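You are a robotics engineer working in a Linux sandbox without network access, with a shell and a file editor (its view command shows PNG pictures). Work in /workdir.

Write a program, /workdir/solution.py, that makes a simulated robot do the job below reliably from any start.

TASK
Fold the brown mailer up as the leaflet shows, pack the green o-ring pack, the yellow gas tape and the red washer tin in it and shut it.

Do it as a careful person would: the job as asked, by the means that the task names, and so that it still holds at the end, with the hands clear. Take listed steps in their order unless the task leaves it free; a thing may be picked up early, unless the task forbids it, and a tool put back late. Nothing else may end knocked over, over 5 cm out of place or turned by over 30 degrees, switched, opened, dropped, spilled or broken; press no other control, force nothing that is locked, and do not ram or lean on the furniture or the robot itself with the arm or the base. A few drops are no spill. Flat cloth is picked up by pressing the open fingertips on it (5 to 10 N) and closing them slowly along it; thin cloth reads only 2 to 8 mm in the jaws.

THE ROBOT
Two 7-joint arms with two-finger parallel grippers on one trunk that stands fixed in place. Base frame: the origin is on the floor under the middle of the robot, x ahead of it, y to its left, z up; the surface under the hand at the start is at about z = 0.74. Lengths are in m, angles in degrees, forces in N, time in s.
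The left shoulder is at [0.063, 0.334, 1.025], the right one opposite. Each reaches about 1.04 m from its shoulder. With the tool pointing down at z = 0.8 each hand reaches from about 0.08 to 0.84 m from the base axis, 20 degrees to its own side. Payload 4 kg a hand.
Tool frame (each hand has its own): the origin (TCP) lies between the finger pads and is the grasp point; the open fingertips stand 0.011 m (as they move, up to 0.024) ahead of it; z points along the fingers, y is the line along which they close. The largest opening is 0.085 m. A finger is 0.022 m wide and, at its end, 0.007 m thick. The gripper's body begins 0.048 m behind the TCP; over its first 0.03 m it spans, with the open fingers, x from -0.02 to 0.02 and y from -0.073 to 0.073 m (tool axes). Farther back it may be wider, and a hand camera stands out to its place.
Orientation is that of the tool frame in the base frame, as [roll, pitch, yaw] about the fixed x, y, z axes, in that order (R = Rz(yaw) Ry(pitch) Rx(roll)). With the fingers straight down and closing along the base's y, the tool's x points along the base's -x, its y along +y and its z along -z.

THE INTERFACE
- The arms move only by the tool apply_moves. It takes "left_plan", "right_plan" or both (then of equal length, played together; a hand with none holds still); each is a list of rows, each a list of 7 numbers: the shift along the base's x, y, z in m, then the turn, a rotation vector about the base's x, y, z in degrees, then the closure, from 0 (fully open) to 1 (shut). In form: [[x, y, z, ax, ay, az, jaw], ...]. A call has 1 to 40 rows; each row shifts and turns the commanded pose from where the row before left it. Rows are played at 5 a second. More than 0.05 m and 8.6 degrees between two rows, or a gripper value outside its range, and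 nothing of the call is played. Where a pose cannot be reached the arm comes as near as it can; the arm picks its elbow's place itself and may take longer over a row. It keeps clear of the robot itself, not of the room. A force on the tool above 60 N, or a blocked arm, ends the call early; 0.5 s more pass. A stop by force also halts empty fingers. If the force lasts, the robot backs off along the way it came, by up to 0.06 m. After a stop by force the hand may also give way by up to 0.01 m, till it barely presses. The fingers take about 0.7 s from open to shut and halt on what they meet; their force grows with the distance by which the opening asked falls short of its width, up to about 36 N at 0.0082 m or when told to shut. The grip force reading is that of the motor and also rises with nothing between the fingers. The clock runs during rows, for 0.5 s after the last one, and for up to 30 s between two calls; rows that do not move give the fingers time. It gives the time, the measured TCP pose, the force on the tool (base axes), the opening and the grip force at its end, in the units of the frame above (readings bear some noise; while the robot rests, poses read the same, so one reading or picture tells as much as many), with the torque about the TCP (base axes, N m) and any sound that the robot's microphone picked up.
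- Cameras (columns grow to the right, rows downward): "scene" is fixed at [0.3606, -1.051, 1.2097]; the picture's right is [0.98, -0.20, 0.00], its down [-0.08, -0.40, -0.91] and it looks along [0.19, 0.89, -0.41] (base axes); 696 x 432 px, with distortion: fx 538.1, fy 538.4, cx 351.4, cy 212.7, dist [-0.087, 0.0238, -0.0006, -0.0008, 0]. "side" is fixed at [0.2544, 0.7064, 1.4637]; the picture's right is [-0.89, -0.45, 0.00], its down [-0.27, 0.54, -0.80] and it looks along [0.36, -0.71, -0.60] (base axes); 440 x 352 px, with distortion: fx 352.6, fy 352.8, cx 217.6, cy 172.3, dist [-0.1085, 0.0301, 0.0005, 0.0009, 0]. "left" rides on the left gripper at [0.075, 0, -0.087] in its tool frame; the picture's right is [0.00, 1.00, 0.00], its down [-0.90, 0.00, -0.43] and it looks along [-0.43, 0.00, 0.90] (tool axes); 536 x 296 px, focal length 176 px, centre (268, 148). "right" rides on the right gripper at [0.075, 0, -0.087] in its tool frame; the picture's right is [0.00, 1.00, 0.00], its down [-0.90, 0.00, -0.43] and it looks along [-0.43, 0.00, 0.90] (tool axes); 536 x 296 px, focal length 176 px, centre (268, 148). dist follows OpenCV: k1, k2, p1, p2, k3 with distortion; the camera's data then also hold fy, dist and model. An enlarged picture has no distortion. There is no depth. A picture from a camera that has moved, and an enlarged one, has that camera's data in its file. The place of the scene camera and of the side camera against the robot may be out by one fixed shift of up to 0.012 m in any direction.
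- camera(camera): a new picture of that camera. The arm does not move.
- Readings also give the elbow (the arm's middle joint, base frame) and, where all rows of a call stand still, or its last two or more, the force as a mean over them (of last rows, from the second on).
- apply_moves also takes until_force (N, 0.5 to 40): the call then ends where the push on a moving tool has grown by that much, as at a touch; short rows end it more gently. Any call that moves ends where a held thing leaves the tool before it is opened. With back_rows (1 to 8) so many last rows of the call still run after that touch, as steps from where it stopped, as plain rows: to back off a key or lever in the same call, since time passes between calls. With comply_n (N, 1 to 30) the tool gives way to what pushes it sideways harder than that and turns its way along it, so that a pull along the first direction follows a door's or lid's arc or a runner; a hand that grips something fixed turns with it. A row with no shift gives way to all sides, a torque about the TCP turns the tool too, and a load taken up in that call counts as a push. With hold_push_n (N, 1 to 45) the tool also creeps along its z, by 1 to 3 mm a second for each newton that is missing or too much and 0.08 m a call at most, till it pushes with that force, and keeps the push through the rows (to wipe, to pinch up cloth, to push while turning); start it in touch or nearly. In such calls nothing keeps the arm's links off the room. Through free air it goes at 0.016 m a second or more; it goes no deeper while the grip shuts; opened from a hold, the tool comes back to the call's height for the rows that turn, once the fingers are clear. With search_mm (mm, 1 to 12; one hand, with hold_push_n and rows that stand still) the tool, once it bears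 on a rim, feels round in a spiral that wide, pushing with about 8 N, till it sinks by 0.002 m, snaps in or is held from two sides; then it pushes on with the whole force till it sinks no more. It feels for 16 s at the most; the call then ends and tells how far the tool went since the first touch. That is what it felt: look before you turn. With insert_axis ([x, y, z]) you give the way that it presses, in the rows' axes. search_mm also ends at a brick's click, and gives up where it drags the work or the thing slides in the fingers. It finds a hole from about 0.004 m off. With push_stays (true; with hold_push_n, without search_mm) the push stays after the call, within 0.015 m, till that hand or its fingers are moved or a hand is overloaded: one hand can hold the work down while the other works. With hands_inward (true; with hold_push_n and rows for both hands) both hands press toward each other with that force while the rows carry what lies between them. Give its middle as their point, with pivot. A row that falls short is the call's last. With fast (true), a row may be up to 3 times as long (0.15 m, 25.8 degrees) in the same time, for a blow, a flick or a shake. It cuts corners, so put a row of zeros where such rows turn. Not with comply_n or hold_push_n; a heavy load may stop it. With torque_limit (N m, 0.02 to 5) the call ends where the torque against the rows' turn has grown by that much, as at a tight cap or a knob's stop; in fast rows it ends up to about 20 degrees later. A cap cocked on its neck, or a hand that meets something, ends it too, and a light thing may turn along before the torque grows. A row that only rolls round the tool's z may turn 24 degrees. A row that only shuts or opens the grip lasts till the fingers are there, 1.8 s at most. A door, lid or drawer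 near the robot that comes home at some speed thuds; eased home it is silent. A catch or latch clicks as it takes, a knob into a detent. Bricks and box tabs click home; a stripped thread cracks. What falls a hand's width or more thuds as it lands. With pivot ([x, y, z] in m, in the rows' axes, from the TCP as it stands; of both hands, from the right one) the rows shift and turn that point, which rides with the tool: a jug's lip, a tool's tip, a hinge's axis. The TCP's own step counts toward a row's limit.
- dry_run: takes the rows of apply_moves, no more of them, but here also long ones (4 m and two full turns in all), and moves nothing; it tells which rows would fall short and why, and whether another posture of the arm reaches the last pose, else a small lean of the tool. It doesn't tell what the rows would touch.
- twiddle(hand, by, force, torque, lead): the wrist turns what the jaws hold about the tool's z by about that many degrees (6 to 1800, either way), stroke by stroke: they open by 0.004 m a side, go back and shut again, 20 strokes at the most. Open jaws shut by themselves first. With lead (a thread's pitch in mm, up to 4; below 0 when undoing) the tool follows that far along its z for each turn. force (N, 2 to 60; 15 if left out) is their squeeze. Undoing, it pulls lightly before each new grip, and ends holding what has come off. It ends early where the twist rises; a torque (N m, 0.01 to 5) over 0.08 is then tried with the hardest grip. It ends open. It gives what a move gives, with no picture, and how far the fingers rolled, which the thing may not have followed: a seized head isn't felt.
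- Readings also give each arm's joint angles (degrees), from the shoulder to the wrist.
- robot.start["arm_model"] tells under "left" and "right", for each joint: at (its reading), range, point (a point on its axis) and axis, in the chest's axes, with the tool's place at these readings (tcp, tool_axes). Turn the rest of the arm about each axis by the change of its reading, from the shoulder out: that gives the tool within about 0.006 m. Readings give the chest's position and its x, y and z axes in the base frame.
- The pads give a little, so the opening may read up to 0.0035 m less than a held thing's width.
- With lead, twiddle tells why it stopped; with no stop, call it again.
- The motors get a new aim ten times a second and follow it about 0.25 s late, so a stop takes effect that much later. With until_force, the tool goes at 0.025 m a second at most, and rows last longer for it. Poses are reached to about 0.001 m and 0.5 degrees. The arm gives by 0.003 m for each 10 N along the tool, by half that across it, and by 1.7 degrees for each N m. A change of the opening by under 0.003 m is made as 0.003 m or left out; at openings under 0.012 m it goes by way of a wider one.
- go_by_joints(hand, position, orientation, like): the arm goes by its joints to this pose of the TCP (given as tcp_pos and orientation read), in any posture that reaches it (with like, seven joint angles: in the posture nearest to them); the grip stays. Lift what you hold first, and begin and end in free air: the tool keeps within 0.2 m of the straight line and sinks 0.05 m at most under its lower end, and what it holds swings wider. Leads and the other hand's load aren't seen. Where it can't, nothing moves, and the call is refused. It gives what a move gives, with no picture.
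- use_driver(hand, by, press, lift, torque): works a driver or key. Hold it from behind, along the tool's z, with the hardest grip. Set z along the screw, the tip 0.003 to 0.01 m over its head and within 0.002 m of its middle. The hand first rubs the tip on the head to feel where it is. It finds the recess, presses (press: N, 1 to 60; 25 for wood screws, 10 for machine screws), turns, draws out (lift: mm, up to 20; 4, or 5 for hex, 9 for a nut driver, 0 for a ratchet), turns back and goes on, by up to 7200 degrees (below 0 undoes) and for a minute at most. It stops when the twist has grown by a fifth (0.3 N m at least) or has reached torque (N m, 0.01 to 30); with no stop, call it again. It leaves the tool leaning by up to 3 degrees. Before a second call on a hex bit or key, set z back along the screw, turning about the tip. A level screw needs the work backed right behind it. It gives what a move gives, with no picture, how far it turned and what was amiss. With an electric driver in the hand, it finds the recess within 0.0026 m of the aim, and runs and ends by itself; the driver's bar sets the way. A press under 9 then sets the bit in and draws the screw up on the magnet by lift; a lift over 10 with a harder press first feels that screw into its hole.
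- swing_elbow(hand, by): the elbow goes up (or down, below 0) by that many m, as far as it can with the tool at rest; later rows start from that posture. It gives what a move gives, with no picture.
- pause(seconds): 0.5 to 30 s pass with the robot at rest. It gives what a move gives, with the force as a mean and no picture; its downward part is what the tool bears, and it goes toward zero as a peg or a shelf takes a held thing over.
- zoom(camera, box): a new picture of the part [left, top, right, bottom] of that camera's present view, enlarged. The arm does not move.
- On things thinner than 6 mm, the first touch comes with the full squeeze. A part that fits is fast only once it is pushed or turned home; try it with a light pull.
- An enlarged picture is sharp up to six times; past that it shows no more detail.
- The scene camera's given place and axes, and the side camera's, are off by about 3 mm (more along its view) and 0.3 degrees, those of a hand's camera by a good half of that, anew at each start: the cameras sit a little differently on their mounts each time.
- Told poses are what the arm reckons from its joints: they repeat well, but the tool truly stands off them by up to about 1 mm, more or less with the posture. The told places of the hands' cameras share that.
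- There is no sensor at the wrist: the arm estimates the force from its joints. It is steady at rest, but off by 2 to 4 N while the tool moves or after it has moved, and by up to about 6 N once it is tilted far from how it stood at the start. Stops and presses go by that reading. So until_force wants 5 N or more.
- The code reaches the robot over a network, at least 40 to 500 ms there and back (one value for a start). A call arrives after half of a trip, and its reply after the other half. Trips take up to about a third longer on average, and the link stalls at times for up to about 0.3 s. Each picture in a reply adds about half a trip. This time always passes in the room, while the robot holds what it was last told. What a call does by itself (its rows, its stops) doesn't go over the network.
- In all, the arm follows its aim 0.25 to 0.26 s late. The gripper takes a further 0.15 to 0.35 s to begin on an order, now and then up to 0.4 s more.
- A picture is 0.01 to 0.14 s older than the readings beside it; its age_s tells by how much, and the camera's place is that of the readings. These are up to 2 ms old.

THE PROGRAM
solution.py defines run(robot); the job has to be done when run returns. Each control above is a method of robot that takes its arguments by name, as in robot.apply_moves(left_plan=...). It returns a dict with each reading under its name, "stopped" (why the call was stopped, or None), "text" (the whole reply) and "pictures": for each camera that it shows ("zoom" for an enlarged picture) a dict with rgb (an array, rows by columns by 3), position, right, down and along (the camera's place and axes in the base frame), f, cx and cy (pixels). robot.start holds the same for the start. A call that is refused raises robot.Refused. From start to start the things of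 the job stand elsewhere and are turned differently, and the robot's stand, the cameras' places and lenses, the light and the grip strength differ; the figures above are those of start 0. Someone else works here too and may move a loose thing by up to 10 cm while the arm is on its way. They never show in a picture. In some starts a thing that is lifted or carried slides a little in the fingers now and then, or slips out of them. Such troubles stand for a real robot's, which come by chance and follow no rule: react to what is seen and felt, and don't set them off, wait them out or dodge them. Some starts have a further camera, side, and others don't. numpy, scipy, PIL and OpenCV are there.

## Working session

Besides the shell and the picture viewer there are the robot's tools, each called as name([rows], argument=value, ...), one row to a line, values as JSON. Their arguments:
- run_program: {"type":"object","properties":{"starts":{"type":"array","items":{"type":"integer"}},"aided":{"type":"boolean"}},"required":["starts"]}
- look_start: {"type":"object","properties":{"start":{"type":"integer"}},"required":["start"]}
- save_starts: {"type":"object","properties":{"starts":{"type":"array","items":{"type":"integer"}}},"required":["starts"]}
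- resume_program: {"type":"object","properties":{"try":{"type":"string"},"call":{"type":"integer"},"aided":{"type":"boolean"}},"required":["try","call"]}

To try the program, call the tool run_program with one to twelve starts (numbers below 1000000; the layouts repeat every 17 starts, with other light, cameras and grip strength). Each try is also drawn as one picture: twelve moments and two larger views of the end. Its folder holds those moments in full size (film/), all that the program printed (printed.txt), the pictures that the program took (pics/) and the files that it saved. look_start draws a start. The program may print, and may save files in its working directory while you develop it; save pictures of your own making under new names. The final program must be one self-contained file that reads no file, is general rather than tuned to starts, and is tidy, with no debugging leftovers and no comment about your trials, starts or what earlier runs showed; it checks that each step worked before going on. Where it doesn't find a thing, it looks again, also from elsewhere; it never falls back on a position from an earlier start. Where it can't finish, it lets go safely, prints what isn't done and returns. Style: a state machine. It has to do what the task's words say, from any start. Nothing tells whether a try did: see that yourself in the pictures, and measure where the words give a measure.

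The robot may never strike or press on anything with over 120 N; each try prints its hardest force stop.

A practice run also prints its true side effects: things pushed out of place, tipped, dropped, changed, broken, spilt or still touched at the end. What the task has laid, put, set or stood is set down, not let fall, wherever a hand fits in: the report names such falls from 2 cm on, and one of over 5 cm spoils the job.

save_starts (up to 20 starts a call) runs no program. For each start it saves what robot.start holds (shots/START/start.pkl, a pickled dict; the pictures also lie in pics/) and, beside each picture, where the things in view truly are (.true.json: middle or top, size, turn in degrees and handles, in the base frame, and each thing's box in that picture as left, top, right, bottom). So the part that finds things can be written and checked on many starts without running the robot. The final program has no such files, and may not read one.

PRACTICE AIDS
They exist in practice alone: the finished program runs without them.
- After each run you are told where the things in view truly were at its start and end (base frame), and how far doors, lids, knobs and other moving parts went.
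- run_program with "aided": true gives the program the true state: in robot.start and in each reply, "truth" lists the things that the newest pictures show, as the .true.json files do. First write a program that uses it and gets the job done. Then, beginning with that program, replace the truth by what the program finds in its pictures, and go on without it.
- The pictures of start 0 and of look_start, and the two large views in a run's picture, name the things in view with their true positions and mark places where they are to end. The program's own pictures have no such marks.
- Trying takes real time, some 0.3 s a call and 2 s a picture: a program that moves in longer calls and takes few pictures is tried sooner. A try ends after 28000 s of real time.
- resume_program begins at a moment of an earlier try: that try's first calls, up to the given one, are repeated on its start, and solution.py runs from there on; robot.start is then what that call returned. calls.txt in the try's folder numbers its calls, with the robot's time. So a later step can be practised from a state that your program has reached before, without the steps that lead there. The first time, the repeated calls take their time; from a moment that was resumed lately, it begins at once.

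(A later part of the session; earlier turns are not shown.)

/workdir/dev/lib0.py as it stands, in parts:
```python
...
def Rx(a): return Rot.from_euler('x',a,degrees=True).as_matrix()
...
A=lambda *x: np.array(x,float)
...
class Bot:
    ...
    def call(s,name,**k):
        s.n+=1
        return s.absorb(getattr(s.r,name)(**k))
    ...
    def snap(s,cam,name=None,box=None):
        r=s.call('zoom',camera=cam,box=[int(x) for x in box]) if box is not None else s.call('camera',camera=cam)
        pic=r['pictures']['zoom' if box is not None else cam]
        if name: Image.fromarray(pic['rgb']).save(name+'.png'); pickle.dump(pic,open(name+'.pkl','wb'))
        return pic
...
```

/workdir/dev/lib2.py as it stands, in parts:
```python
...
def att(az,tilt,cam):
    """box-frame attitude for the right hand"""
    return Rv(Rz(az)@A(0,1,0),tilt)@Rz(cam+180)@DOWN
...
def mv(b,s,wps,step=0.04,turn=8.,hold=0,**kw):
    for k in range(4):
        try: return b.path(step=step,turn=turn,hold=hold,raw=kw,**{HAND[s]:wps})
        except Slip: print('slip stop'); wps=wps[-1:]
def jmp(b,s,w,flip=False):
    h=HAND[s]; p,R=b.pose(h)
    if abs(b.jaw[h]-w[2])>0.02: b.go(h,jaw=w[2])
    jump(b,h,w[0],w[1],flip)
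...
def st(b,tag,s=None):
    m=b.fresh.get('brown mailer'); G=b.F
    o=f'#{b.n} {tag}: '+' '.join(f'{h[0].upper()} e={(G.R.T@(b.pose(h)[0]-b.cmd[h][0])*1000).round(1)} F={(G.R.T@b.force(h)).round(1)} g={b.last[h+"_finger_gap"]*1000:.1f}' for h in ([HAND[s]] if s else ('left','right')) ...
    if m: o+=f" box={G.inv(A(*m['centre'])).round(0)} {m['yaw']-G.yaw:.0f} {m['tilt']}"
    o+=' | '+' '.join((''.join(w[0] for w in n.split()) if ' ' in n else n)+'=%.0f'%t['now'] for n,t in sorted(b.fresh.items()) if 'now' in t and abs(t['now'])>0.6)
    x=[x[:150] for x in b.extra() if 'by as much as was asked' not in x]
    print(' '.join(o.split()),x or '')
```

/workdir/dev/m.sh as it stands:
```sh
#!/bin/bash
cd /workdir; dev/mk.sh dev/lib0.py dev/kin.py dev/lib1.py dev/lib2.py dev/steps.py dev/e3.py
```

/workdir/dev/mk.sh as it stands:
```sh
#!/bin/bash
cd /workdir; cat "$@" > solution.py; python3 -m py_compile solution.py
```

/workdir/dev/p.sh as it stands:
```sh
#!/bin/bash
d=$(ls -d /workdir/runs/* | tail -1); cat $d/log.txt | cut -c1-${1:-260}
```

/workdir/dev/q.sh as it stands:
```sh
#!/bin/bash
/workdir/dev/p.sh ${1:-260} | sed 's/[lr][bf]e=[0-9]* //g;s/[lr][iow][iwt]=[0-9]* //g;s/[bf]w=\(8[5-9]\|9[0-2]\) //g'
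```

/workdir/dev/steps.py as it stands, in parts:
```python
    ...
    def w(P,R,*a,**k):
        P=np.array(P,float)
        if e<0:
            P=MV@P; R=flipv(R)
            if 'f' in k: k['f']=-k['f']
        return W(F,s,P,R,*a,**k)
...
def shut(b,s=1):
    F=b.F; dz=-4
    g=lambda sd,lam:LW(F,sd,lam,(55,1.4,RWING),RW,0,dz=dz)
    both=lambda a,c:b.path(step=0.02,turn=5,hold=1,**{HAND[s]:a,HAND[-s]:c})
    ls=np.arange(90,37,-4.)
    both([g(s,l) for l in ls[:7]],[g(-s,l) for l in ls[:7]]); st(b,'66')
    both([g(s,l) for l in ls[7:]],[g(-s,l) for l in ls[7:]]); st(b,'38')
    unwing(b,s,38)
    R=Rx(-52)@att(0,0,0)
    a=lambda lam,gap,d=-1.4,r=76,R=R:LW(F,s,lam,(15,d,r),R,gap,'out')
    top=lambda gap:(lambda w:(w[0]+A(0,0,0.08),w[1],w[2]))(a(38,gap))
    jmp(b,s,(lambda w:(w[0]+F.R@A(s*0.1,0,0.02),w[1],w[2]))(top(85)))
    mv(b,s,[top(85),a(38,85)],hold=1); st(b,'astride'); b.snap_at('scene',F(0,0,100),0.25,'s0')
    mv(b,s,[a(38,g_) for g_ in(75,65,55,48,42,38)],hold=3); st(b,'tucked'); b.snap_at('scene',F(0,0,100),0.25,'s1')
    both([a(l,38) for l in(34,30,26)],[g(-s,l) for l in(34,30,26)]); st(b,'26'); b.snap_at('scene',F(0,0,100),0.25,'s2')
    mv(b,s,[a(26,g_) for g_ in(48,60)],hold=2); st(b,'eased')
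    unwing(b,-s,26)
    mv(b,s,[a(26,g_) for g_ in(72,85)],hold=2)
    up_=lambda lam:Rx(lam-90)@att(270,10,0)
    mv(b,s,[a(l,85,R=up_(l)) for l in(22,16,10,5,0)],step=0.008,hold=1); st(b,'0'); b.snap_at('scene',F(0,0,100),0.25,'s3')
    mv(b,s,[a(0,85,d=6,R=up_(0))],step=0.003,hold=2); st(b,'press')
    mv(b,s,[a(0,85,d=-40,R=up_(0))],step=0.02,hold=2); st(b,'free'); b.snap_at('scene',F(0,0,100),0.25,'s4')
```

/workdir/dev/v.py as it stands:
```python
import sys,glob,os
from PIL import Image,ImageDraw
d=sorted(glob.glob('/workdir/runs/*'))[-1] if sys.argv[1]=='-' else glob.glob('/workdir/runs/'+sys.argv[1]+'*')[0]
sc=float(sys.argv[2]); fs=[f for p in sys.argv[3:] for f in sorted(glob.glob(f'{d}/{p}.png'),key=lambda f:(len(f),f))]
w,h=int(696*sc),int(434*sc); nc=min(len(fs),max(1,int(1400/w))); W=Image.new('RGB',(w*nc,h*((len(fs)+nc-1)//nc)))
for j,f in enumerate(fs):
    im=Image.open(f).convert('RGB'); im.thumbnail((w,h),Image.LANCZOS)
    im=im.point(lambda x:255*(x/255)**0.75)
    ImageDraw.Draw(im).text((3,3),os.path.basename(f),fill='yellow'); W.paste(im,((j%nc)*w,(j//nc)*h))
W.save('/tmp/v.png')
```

resume_program(try="038_start1", call=242, aided=true)

```text
start 1: the program ran to its end; ended at 649 s after 20 calls; force stops 0; side effects: mailer lid is still touched; picture: runs/039_start1/film.png
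truly, at the start (base frame, m): brown mailer middle [0.564, -0.061, 0.741], turned -89.0 degrees; green o-ring pack middle [0.703, -0.289, 0.748], turned 65.0 degrees; brown mailer inside top [0.568, -0.061, 0.743], turned -89.0 degrees; yellow gas tape middle [0.573, -0.407, 0.748], turned -91.0 degrees; red washer tin middle [0.624, 0.303, 0.748], turned 99.0 degrees; brown mailer left front ear middle [0.469, 0.058, 0.741], turned to -0.0 degrees (shut 90.0, open 0.0); brown mailer left outer wall middle [0.561, 0.072, 0.741], turned to -0.0 degrees (shut 90.0, open 0.0); brown mailer left wall top middle [0.56, 0.11, 0.741], turned to 0.0 degrees (shut 90.0, open 0.0); brown mailer left inner wall middle [0.559, 0.147, 0.741], turned to 0.0 degrees (shut 90.0, open 0.0); brown mailer front wall middle [0.47, -0.063, 0.741], turned to 0.0 degrees (shut 90.0, open 0.0); brown mailer right inner wall middle [0.568, -0.269, 0.741], turned to 0.0 degrees (shut 90.0, open 0.0); brown mailer right front ear middle [0.474, -0.184, 0.741], turned to -0.0 degrees (shut 90.0, open 0.0); brown mailer right wall top middle [0.568, -0.232, 0.741], turned to 0.0 degrees (shut 90.0, open 0.0); brown mailer right outer wall middle [0.567, -0.194, 0.741], turned to -0.0 degrees (shut 90.0, open 0.0); brown mailer left back ear middle [0.653, 0.062, 0.741], turned to 0.0 degrees (shut 90.0, open 0.0); brown mailer back wall middle [0.657, -0.059, 0.741], turned to -0.0 degrees (shut 90.0, open 0.0)
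truly, at the end (base frame, m): brown mailer middle [0.536, 0.01, 0.741], turned -85.0 degrees; green o-ring pack middle [0.703, -0.289, 0.748], turned 65.0 degrees; brown mailer inside top [0.54, 0.01, 0.743], turned -85.0 degrees; yellow gas tape middle [0.573, -0.407, 0.748], turned -91.0 degrees; red washer tin middle [0.624, 0.303, 0.748], turned 99.0 degrees; brown mailer tuck flap middle [0.467, 0.003, 0.842], turned to 64.8 degrees (shut 90.0, open 0.0); brown mailer lid middle [0.542, 0.01, 0.836], turned to 62.4 degrees (shut 90.0, open 0.0); brown mailer front wall middle [0.478, 0.004, 0.776], turned to 90.9 degrees (shut 90.0, open 0.0); brown mailer right lid wing middle [0.539, -0.072, 0.814], turned to 101.0 degrees (shut 90.0, open 0.0); brown mailer right wall top middle [0.545, -0.085, 0.811], turned to 81.7 degrees (shut 90.0, open 0.0); brown mailer left wall top middle [0.527, 0.105, 0.811], turned to 86.1 degrees (shut 90.0, open 0.0); brown mailer left lid wing middle [0.523, 0.09, 0.814], turned to 103.2 degrees (shut 90.0, open 0.0); brown mailer right inner wall middle [0.545, -0.081, 0.778], turned to 97.7 degrees (shut 90.0, open 0.0); brown mailer right outer wall middle [0.545, -0.088, 0.776], turned to 89.7 degrees (shut 90.0, open 0.0); brown mailer left outer wall middle [0.527, 0.108, 0.776], turned to 89.6 degrees (shut 90.0, open 0.0); brown mailer left inner wall middle [0.527, 0.101, 0.777], turned to 93.3 degrees (shut 90.0, open 0.0)
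truly, parts that move: brown mailer left front ear turns from 90 (shut) to 0 (open) degrees: -0 at the start, -0 to 89.5 on the way, 89.5 at the end; brown mailer left outer wall turns from 90 (shut) to 0 (open) degrees: -0 at the start, -0 to 89.6 on the way, 89.6 at the end; brown mailer left wall top turns from 90 (shut) to 0 (open) degrees: 0 at the start, 0 to 86.3 on the way, 86.1 at the end; brown mailer left inner wall turns from 90 (shut) to 0 (open) degrees: 0 at the start, 0 to 93.3 on the way, 93.3 at the end; brown mailer front wall turns from 90 (shut) to 0 (open) degrees: 0 at the start, 0 to 91.1 on the way, 90.9 at the end; brown mailer right inner wall turns from 90 (shut) to 0 (open) degrees: 0 at the start, 0 to 97.7 on the way, 97.7 at the end; brown mailer right front ear turns from 90 (shut) to 0 (open) degrees: -0 at the start, -0 to 89.5 on the way, 89.5 at the end; brown mailer right wall top turns from 90 (shut) to 0 (open) degrees: 0 at the start, 0 to 81.7 on the way, 81.7 at the end
```

```bash
cd /workdir; dev/q.sh; python3 dev/v.py - 0.66 's?' 'fail'
```

```text
#1 66: L e=[-0.2 -0.6 4.5] F=[-3.9 1.1 7.4] g=7.2 R e=[ 0. -0.4 4.7] F=[2.8 0.4 5.9] g=7.6 box=[-0. 3. 1.] 0 0 | llw=172 lid=22 rlw=172 tf=82 
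#2 38: L e=[-0.5 -1.1 3.9] F=[-3.5 0.7 7.8] g=7.2 R e=[ 0. -1.1 3.9] F=[ 2.7 -0.5 4.7] g=7.6 box=[-0. 3. 2.] 0 0 | llw=172 lid=51 rlw=172 tf=82 
#3 wing free: L e=[ 1. -0.6 3.3] F=[-1.2 2.5 7.3] g=7.2 R e=[-0.4 -0.8 1. ] F=[ 1. -0.5 -1.5] g=28.8 box=[1. 4. 1.] 0 0 | llw=172 lid=51 tf=82 
#6 astride: L e=[-0.2 -0.7 0.2] F=[-2. 0.1 1.2] g=7.6 R e=[-1.4 3.8 4.9] F=[0.6 1.9 9.4] g=86.8 box=[-2. 18. 1.] 13 0 | llw=172 lid=54 rlw=101 tf=81 
#9 tucked: L e=[-0.3 -1. 0.1] F=[-2. -1. 2.] g=7.6 R e=[-1.4 3. 5.6] F=[-0.5 -0.2 9.2] g=38.8 box=[-2. 18. 1.] 13 0 | llw=172 lid=54 rlw=101 tf=81 
#11 26: L e=[0. 0.2 0.8] F=[0.5 3.4 1. ] g=7.6 R e=[-0.5 2. 3.8] F=[ 0.8 -0.9 8. ] g=38.8 box=[-3. 17. 1.] 12 0 | llw=172 lid=65 rlw=101 tf=81 
#13 eased: L e=[ 0.1 -0.3 1.1] F=[-0.7 2.6 2.4] g=7.6 R e=[-1.3 0.8 2.6] F=[ 0.9 -1.7 5.9] g=60.4 box=[-3. 17. 1.] 12 0 | llw=172 lid=65 rlw=101 tf=81 
#14 wing free: L e=[0.1 0.5 0.7] F=[-0.2 1.5 0. ] g=30.4 R e=[ 0.3 0.2 -0.1] F=[ 0.6 -1.8 1.5] g=60.0 box=[-10. 13. 1.] 9 0 | llw=103 lid=66 rlw=101 tf=81 
#16 0: L e=[0.4 0.4 0.7] F=[-0.1 1.4 0.1] g=30.4 R e=[0.1 1.5 3.4] F=[ 2.5 -1.2 8.2] g=85.6 box=[-11. 9. 1.] 8 0 | llw=103 lid=86 rlw=101 tf=61 
#18 press: L e=[0.3 0.3 0.7] F=[-0.2 1.4 0. ] g=30.4 R e=[0.1 4.8 7.9] F=[ 2.8 -0.2 15.2] g=86.8 box=[-11. 9. 1.] 8 0 | llw=103 lid=86 rlw=101 tf=53 
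#19 free: L e=[0.4 0.5 0.6] F=[-0.2 1.4 0. ] g=30.4 R e=[ 0.2 0.2 -0.9] F=[ 0.5 -1.2 0.6] g=85.3 box=[-9. 1. 1.] 6 0 | llw=103 lid=62 rlw=101 tf=65 
```

View /tmp/v.png

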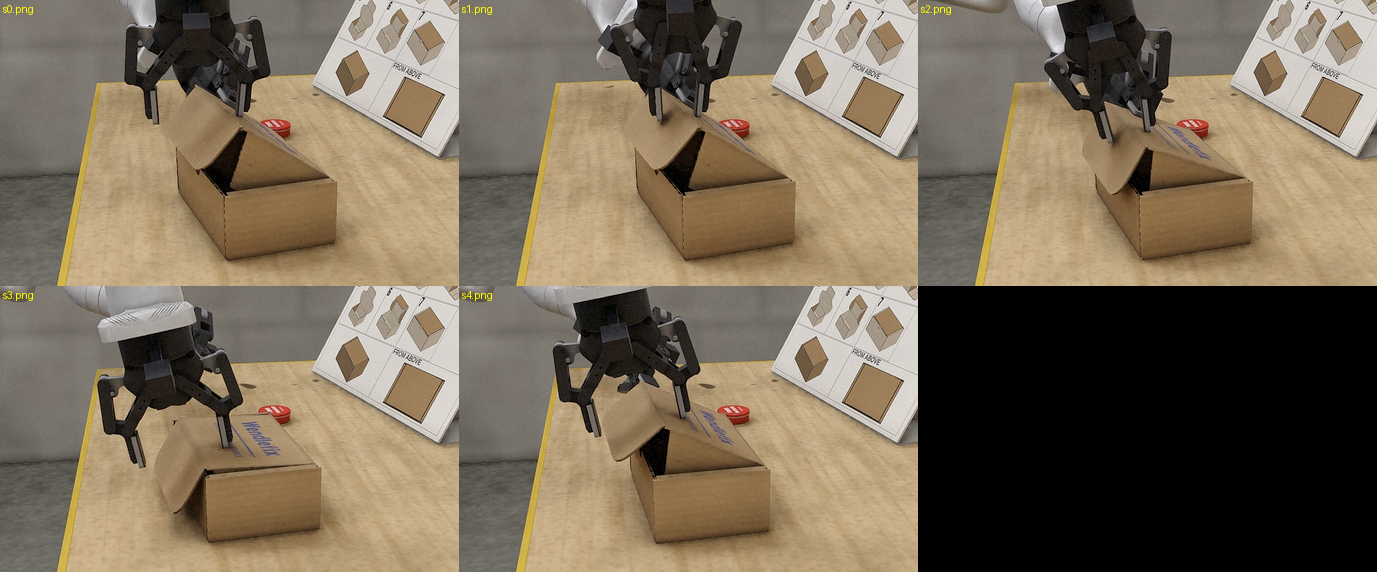

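```bash
cd /workdir; ls runs/039_start1/film; tail -21 runs/039_start1/calls.txt | head -8;  python3 dev/v.py - 0.5 'film/0[1-6]*'
```

```text
00_534s.png
01_534s.png
02_563s.png
03_563s.png
04_593s.png
05_593s.png
06_629s.png
07_629s.png
08_631s.png
09_631s.png
10_649s.png
11_649s.png
242 604.5 s apply_moves
243 606.7 s apply_moves
244 608.9 s apply_moves
245 613.5 s apply_moves
246 614.9 s apply_moves
247 629.4 s go_by_joints
248 631.2 s apply_moves
249 631.3 s camera
```

View /tmp/v.png

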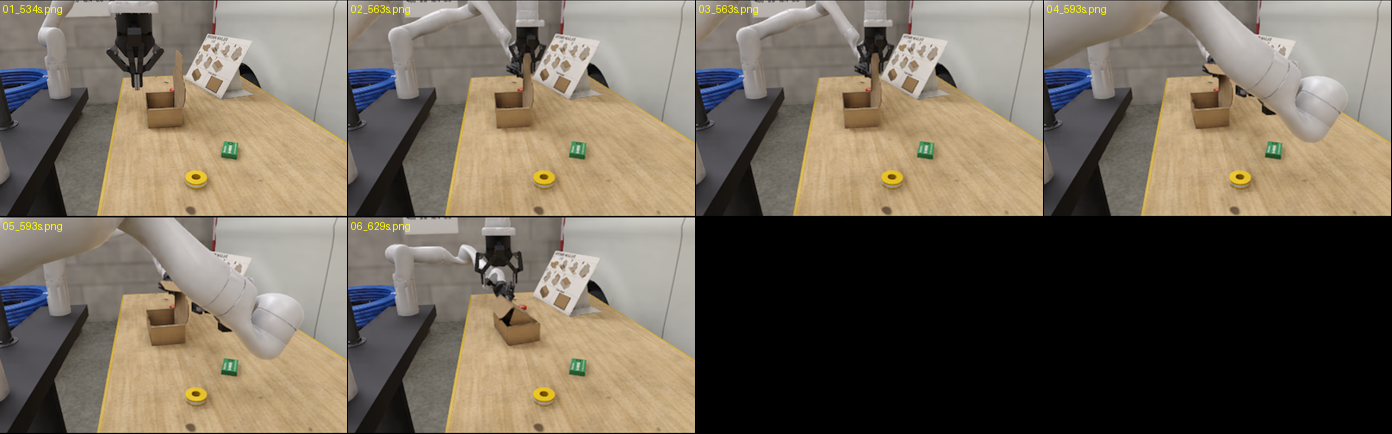

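```bash
cd /workdir; python3 - <<'E'
s=open('dev/steps.py').read()
s=s.replace("    R=Rx(-52)@att(0,0,0)\n","    R=Rx(-52)@att(0,0,180)\n    b.call('pause',seconds=8); b.snap('right'); st(b,'paused')\n")
s=s.replace("    jmp(b,s,(lambda w:(w[0]+F.R@A(s*0.1,0,0.02),w[1],w[2]))(top(85)))\n","    mv(b,s,[(lambda w:(w[0]+F.R@A(s*0.14,0,0.02),w[1],w[2]))(top(85))]); st(b,'above')\n")
s=s.replace("att(270,10,0)","att(270,10,180)")
open('dev/steps.py','w').write(s)
E
dev/m.sh
```

```text
(no output)
```

resume_program(try="038_start1", call=242, aided=true)

```text
start 1: the program ran to its end; ended at 647 s after 21 calls; force stops 0; side effects: mailer lid is still touched; picture: runs/040_start1/film.png
truly, at the start (base frame, m): brown mailer middle [0.564, -0.061, 0.741], turned -89.0 degrees; green o-ring pack middle [0.703, -0.289, 0.748], turned 65.0 degrees; brown mailer inside top [0.568, -0.061, 0.743], turned -89.0 degrees; yellow gas tape middle [0.573, -0.407, 0.748], turned -91.0 degrees; red washer tin middle [0.624, 0.303, 0.748], turned 99.0 degrees; brown mailer left front ear middle [0.469, 0.058, 0.741], turned to -0.0 degrees (shut 90.0, open 0.0); brown mailer left outer wall middle [0.561, 0.072, 0.741], turned to -0.0 degrees (shut 90.0, open 0.0); brown mailer left wall top middle [0.56, 0.11, 0.741], turned to 0.0 degrees (shut 90.0, open 0.0); brown mailer left inner wall middle [0.559, 0.147, 0.741], turned to 0.0 degrees (shut 90.0, open 0.0); brown mailer front wall middle [0.47, -0.063, 0.741], turned to 0.0 degrees (shut 90.0, open 0.0); brown mailer right inner wall middle [0.568, -0.269, 0.741], turned to 0.0 degrees (shut 90.0, open 0.0); brown mailer right front ear middle [0.474, -0.184, 0.741], turned to -0.0 degrees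 (shut 90.0, open 0.0); brown mailer right wall top middle [0.568, -0.232, 0.741], turned to 0.0 degrees (shut 90.0, open 0.0); brown mailer right outer wall middle [0.567, -0.194, 0.741], turned to -0.0 degrees (shut 90.0, open 0.0); brown mailer left back ear middle [0.653, 0.062, 0.741], turned to 0.0 degrees (shut 90.0, open 0.0); brown mailer back wall middle [0.657, -0.059, 0.741], turned to -0.0 degrees (shut 90.0, open 0.0)
truly, at the end (base frame, m): brown mailer middle [0.525, 0.07, 0.741], turned -93.0 degrees; green o-ring pack middle [0.703, -0.289, 0.748], turned 65.0 degrees; brown mailer inside top [0.529, 0.069, 0.743], turned -93.0 degrees; yellow gas tape middle [0.573, -0.407, 0.748], turned -91.0 degrees; red washer tin middle [0.624, 0.303, 0.748], turned 99.0 degrees; brown mailer right lid wing middle [0.516, -0.012, 0.822], turned to 100.9 degrees (shut 90.0, open 0.0); brown mailer right wall top middle [0.52, -0.025, 0.811], turned to 81.6 degrees (shut 90.0, open 0.0); brown mailer left wall top middle [0.529, 0.165, 0.811], turned to 86.2 degrees (shut 90.0, open 0.0); brown mailer left lid wing middle [0.525, 0.151, 0.822], turned to 103.2 degrees (shut 90.0, open 0.0); brown mailer tuck flap middle [0.462, 0.073, 0.856], turned to 70.4 degrees (shut 90.0, open 0.0); brown mailer left front ear middle [0.497, 0.166, 0.774], turned to 89.5 degrees (shut 90.0, open 0.0); brown mailer left outer wall middle [0.53, 0.168, 0.776], turned to 89.6 degrees (shut 90.0, open 0.0); brown mailer right inner wall middle [0.52, -0.022, 0.778], turned to 97.7 degrees (shut 90.0, open 0.0); brown mailer left inner wall middle [0.529, 0.161, 0.777], turned to 93.2 degrees (shut 90.0, open 0.0); brown mailer right outer wall middle [0.52, -0.029, 0.776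], turned to 89.7 degrees (shut 90.0, open 0.0); brown mailer lid middle [0.534, 0.069, 0.842], turned to 55.1 degrees (shut 90.0, open 0.0)
truly, parts that move: brown mailer left front ear turns from 90 (shut) to 0 (open) degrees: -0 at the start, -0 to 89.5 on the way, 89.5 at the end; brown mailer left outer wall turns from 90 (shut) to 0 (open) degrees: -0 at the start, -0 to 89.6 on the way, 89.6 at the end; brown mailer left wall top turns from 90 (shut) to 0 (open) degrees: 0 at the start, 0 to 86.2 on the way, 86.2 at the end; brown mailer left inner wall turns from 90 (shut) to 0 (open) degrees: 0 at the start, 0 to 93.2 on the way, 93.2 at the end; brown mailer front wall turns from 90 (shut) to 0 (open) degrees: 0 at the start, 0 to 91.1 on the way, 91.1 at the end; brown mailer right inner wall turns from 90 (shut) to 0 (open) degrees: 0 at the start, 0 to 97.7 on the way, 97.7 at the end; brown mailer right front ear turns from 90 (shut) to 0 (open) degrees: -0 at the start, -0 to -0 on the way, -0 at the end; brown mailer right wall top turns from 90 (shut) to 0 (open) degrees: 0 at the start, 0 to 81.6 on the way, 81.6 at the end
```

```bash
cd /workdir; dev/q.sh; python3 dev/v.py - 0.66 's?' 'fail'
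```

```text
#1 66: L e=[-0.2 -0.5 4.4] F=[-4.3 1.7 6.6] g=7.2 R e=[-0.1 -0.4 4.6] F=[2.2 0.6 6.2] g=7.6 box=[-0. 3. 1.] 0 0 | llw=172 lid=22 rlw=172 tf=82 
#2 38: L e=[-0.6 -1. 3.6] F=[-3.5 0.8 8. ] g=7.2 R e=[-0.1 -1.2 3.6] F=[ 2.9 -0.2 4.5] g=7.6 box=[-0. 3. 2.] 0 0 | llw=172 lid=51 rlw=172 tf=82 
#3 wing free: L e=[ 1. -0.4 3.3] F=[-1. 2. 8.4] g=7.2 R e=[-0.6 -0.4 1.1] F=[ 1. -0.4 -1.3] g=28.8 box=[1. 4. 2.] 0 0 | llw=172 lid=51 rlw=101 tf=82 
#5 paused: L e=[ 1.1 -0.5 3.3] F=[-0.9 2.3 8.1] g=7.2 R e=[-0.3 -0.3 1.2] F=[ 0.7 -0.2 -1.2] g=28.8 box=[1. 4. 1.] 0 0 | llw=172 lid=51 rlw=101 tf=81 
#6 above: L e=[ 1.2 -0.5 3.3] F=[-0.5 2.3 7.5] g=7.2 R e=[ 0.2 -0.5 -0.2] F=[-0.4 -1.1 0.9] g=85.3 box=[2. 4. 2.] 0 0 | llw=172 lid=51 rlw=101 tf=81 
#7 astride: L e=[ 1.2 -0.6 3.2] F=[-0.5 2.1 7.8] g=7.2 R e=[ 0. -0.9 0.3] F=[ 1.2 -2. -0.4] g=85.3 box=[2. 4. 2.] 0 0 | llw=172 lid=51 rlw=101 tf=81 
#10 tucked: L e=[ 1.5 -0.5 3.2] F=[0. 2.5 7.6] g=7.2 R e=[-0.7 -1.7 1. ] F=[ 1.1 -4.3 2.3] g=36.9 box=[2. 4. 2.] 0 0 | llw=172 lid=51 rlw=101 tf=109 
#12 26: L e=[0.6 0.7 3.2] F=[1.4 4.2 6.8] g=7.2 R e=[-0.7 -1.1 0.6] F=[-0.4 -3.9 0.8] g=36.9 box=[1. 5. 2.] 1 0 | llw=172 lid=63 rlw=101 tf=108 
#14 eased: L e=[ 0.4 -0.5 2.9] F=[0.1 1.4 6. ] g=7.2 R e=[-0.1 -0.8 0.6] F=[-0.2 -1.5 0.3] g=60.8 box=[1. 4. 2.] 0 0 | llw=172 lid=63 rlw=101 tf=106 
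#15 wing free: L e=[0.1 0.1 0.5] F=[-0. 2. 0.9] g=30.4 R e=[-0.9 -0.7 1. ] F=[ 0.2 -1.6 1.4] g=61.2 box=[-71. -7. 1.] 0 0 | llw=103 lid=57 rlw=101 tf=94 
#17 0: L e=[0.3 0.1 0.5] F=[-0.1 2. 0.9] g=30.4 R e=[-1.3 1. 3.9] F=[ 0.7 -1.6 6.6] g=86.0 box=[-70. -9. 1.] -1 0 | llw=103 rlw=101 tf=68 
#19 press: L e=[0.3 0. 0.5] F=[-0.2 2. 0.8] g=30.4 R e=[-1.3 2.9 7.8] F=[ 1.5 0.1 13. ] g=86.8 box=[-70. -9. 1.] -1 0 | llw=103 rlw=101 tf=61 
#20 free: L e=[0.3 0.1 0.5] F=[-0.2 2. 0.8] g=30.4 R e=[-0.6 -0.4 0.1] F=[ 0.8 -1.8 0.4] g=85.3 box=[-69. -11. 1.] -2 0 | llw=103 lid=55 rlw=101 tf=70 
```

View /tmp/v.png

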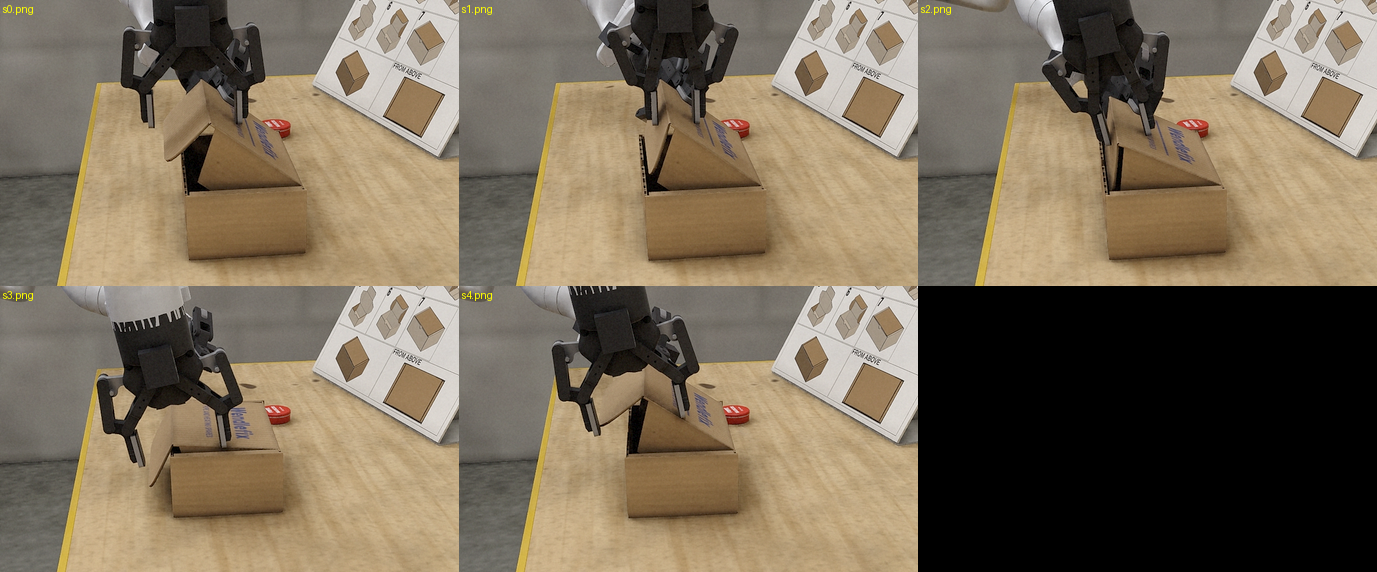

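```bash
cd /workdir; ls; ls dev; wc -l dev/*.py
```

```text
__pycache__
dev
pics
runs
shots
solution.py
start0
e1.py
e2.py
e3.py
kin.py
lib0.py
lib1.py
lib2.py
m.sh
mk.sh
off.py
ortho.py
p.sh
q.sh
steps.py
v.py
   25 dev/e1.py
   21 dev/e2.py
    4 dev/e3.py
   42 dev/kin.py
   94 dev/lib0.py
   27 dev/lib1.py
   36 dev/lib2.py
   21 dev/off.py
   14 dev/ortho.py
  167 dev/steps.py
   10 dev/v.py
  461 total
```

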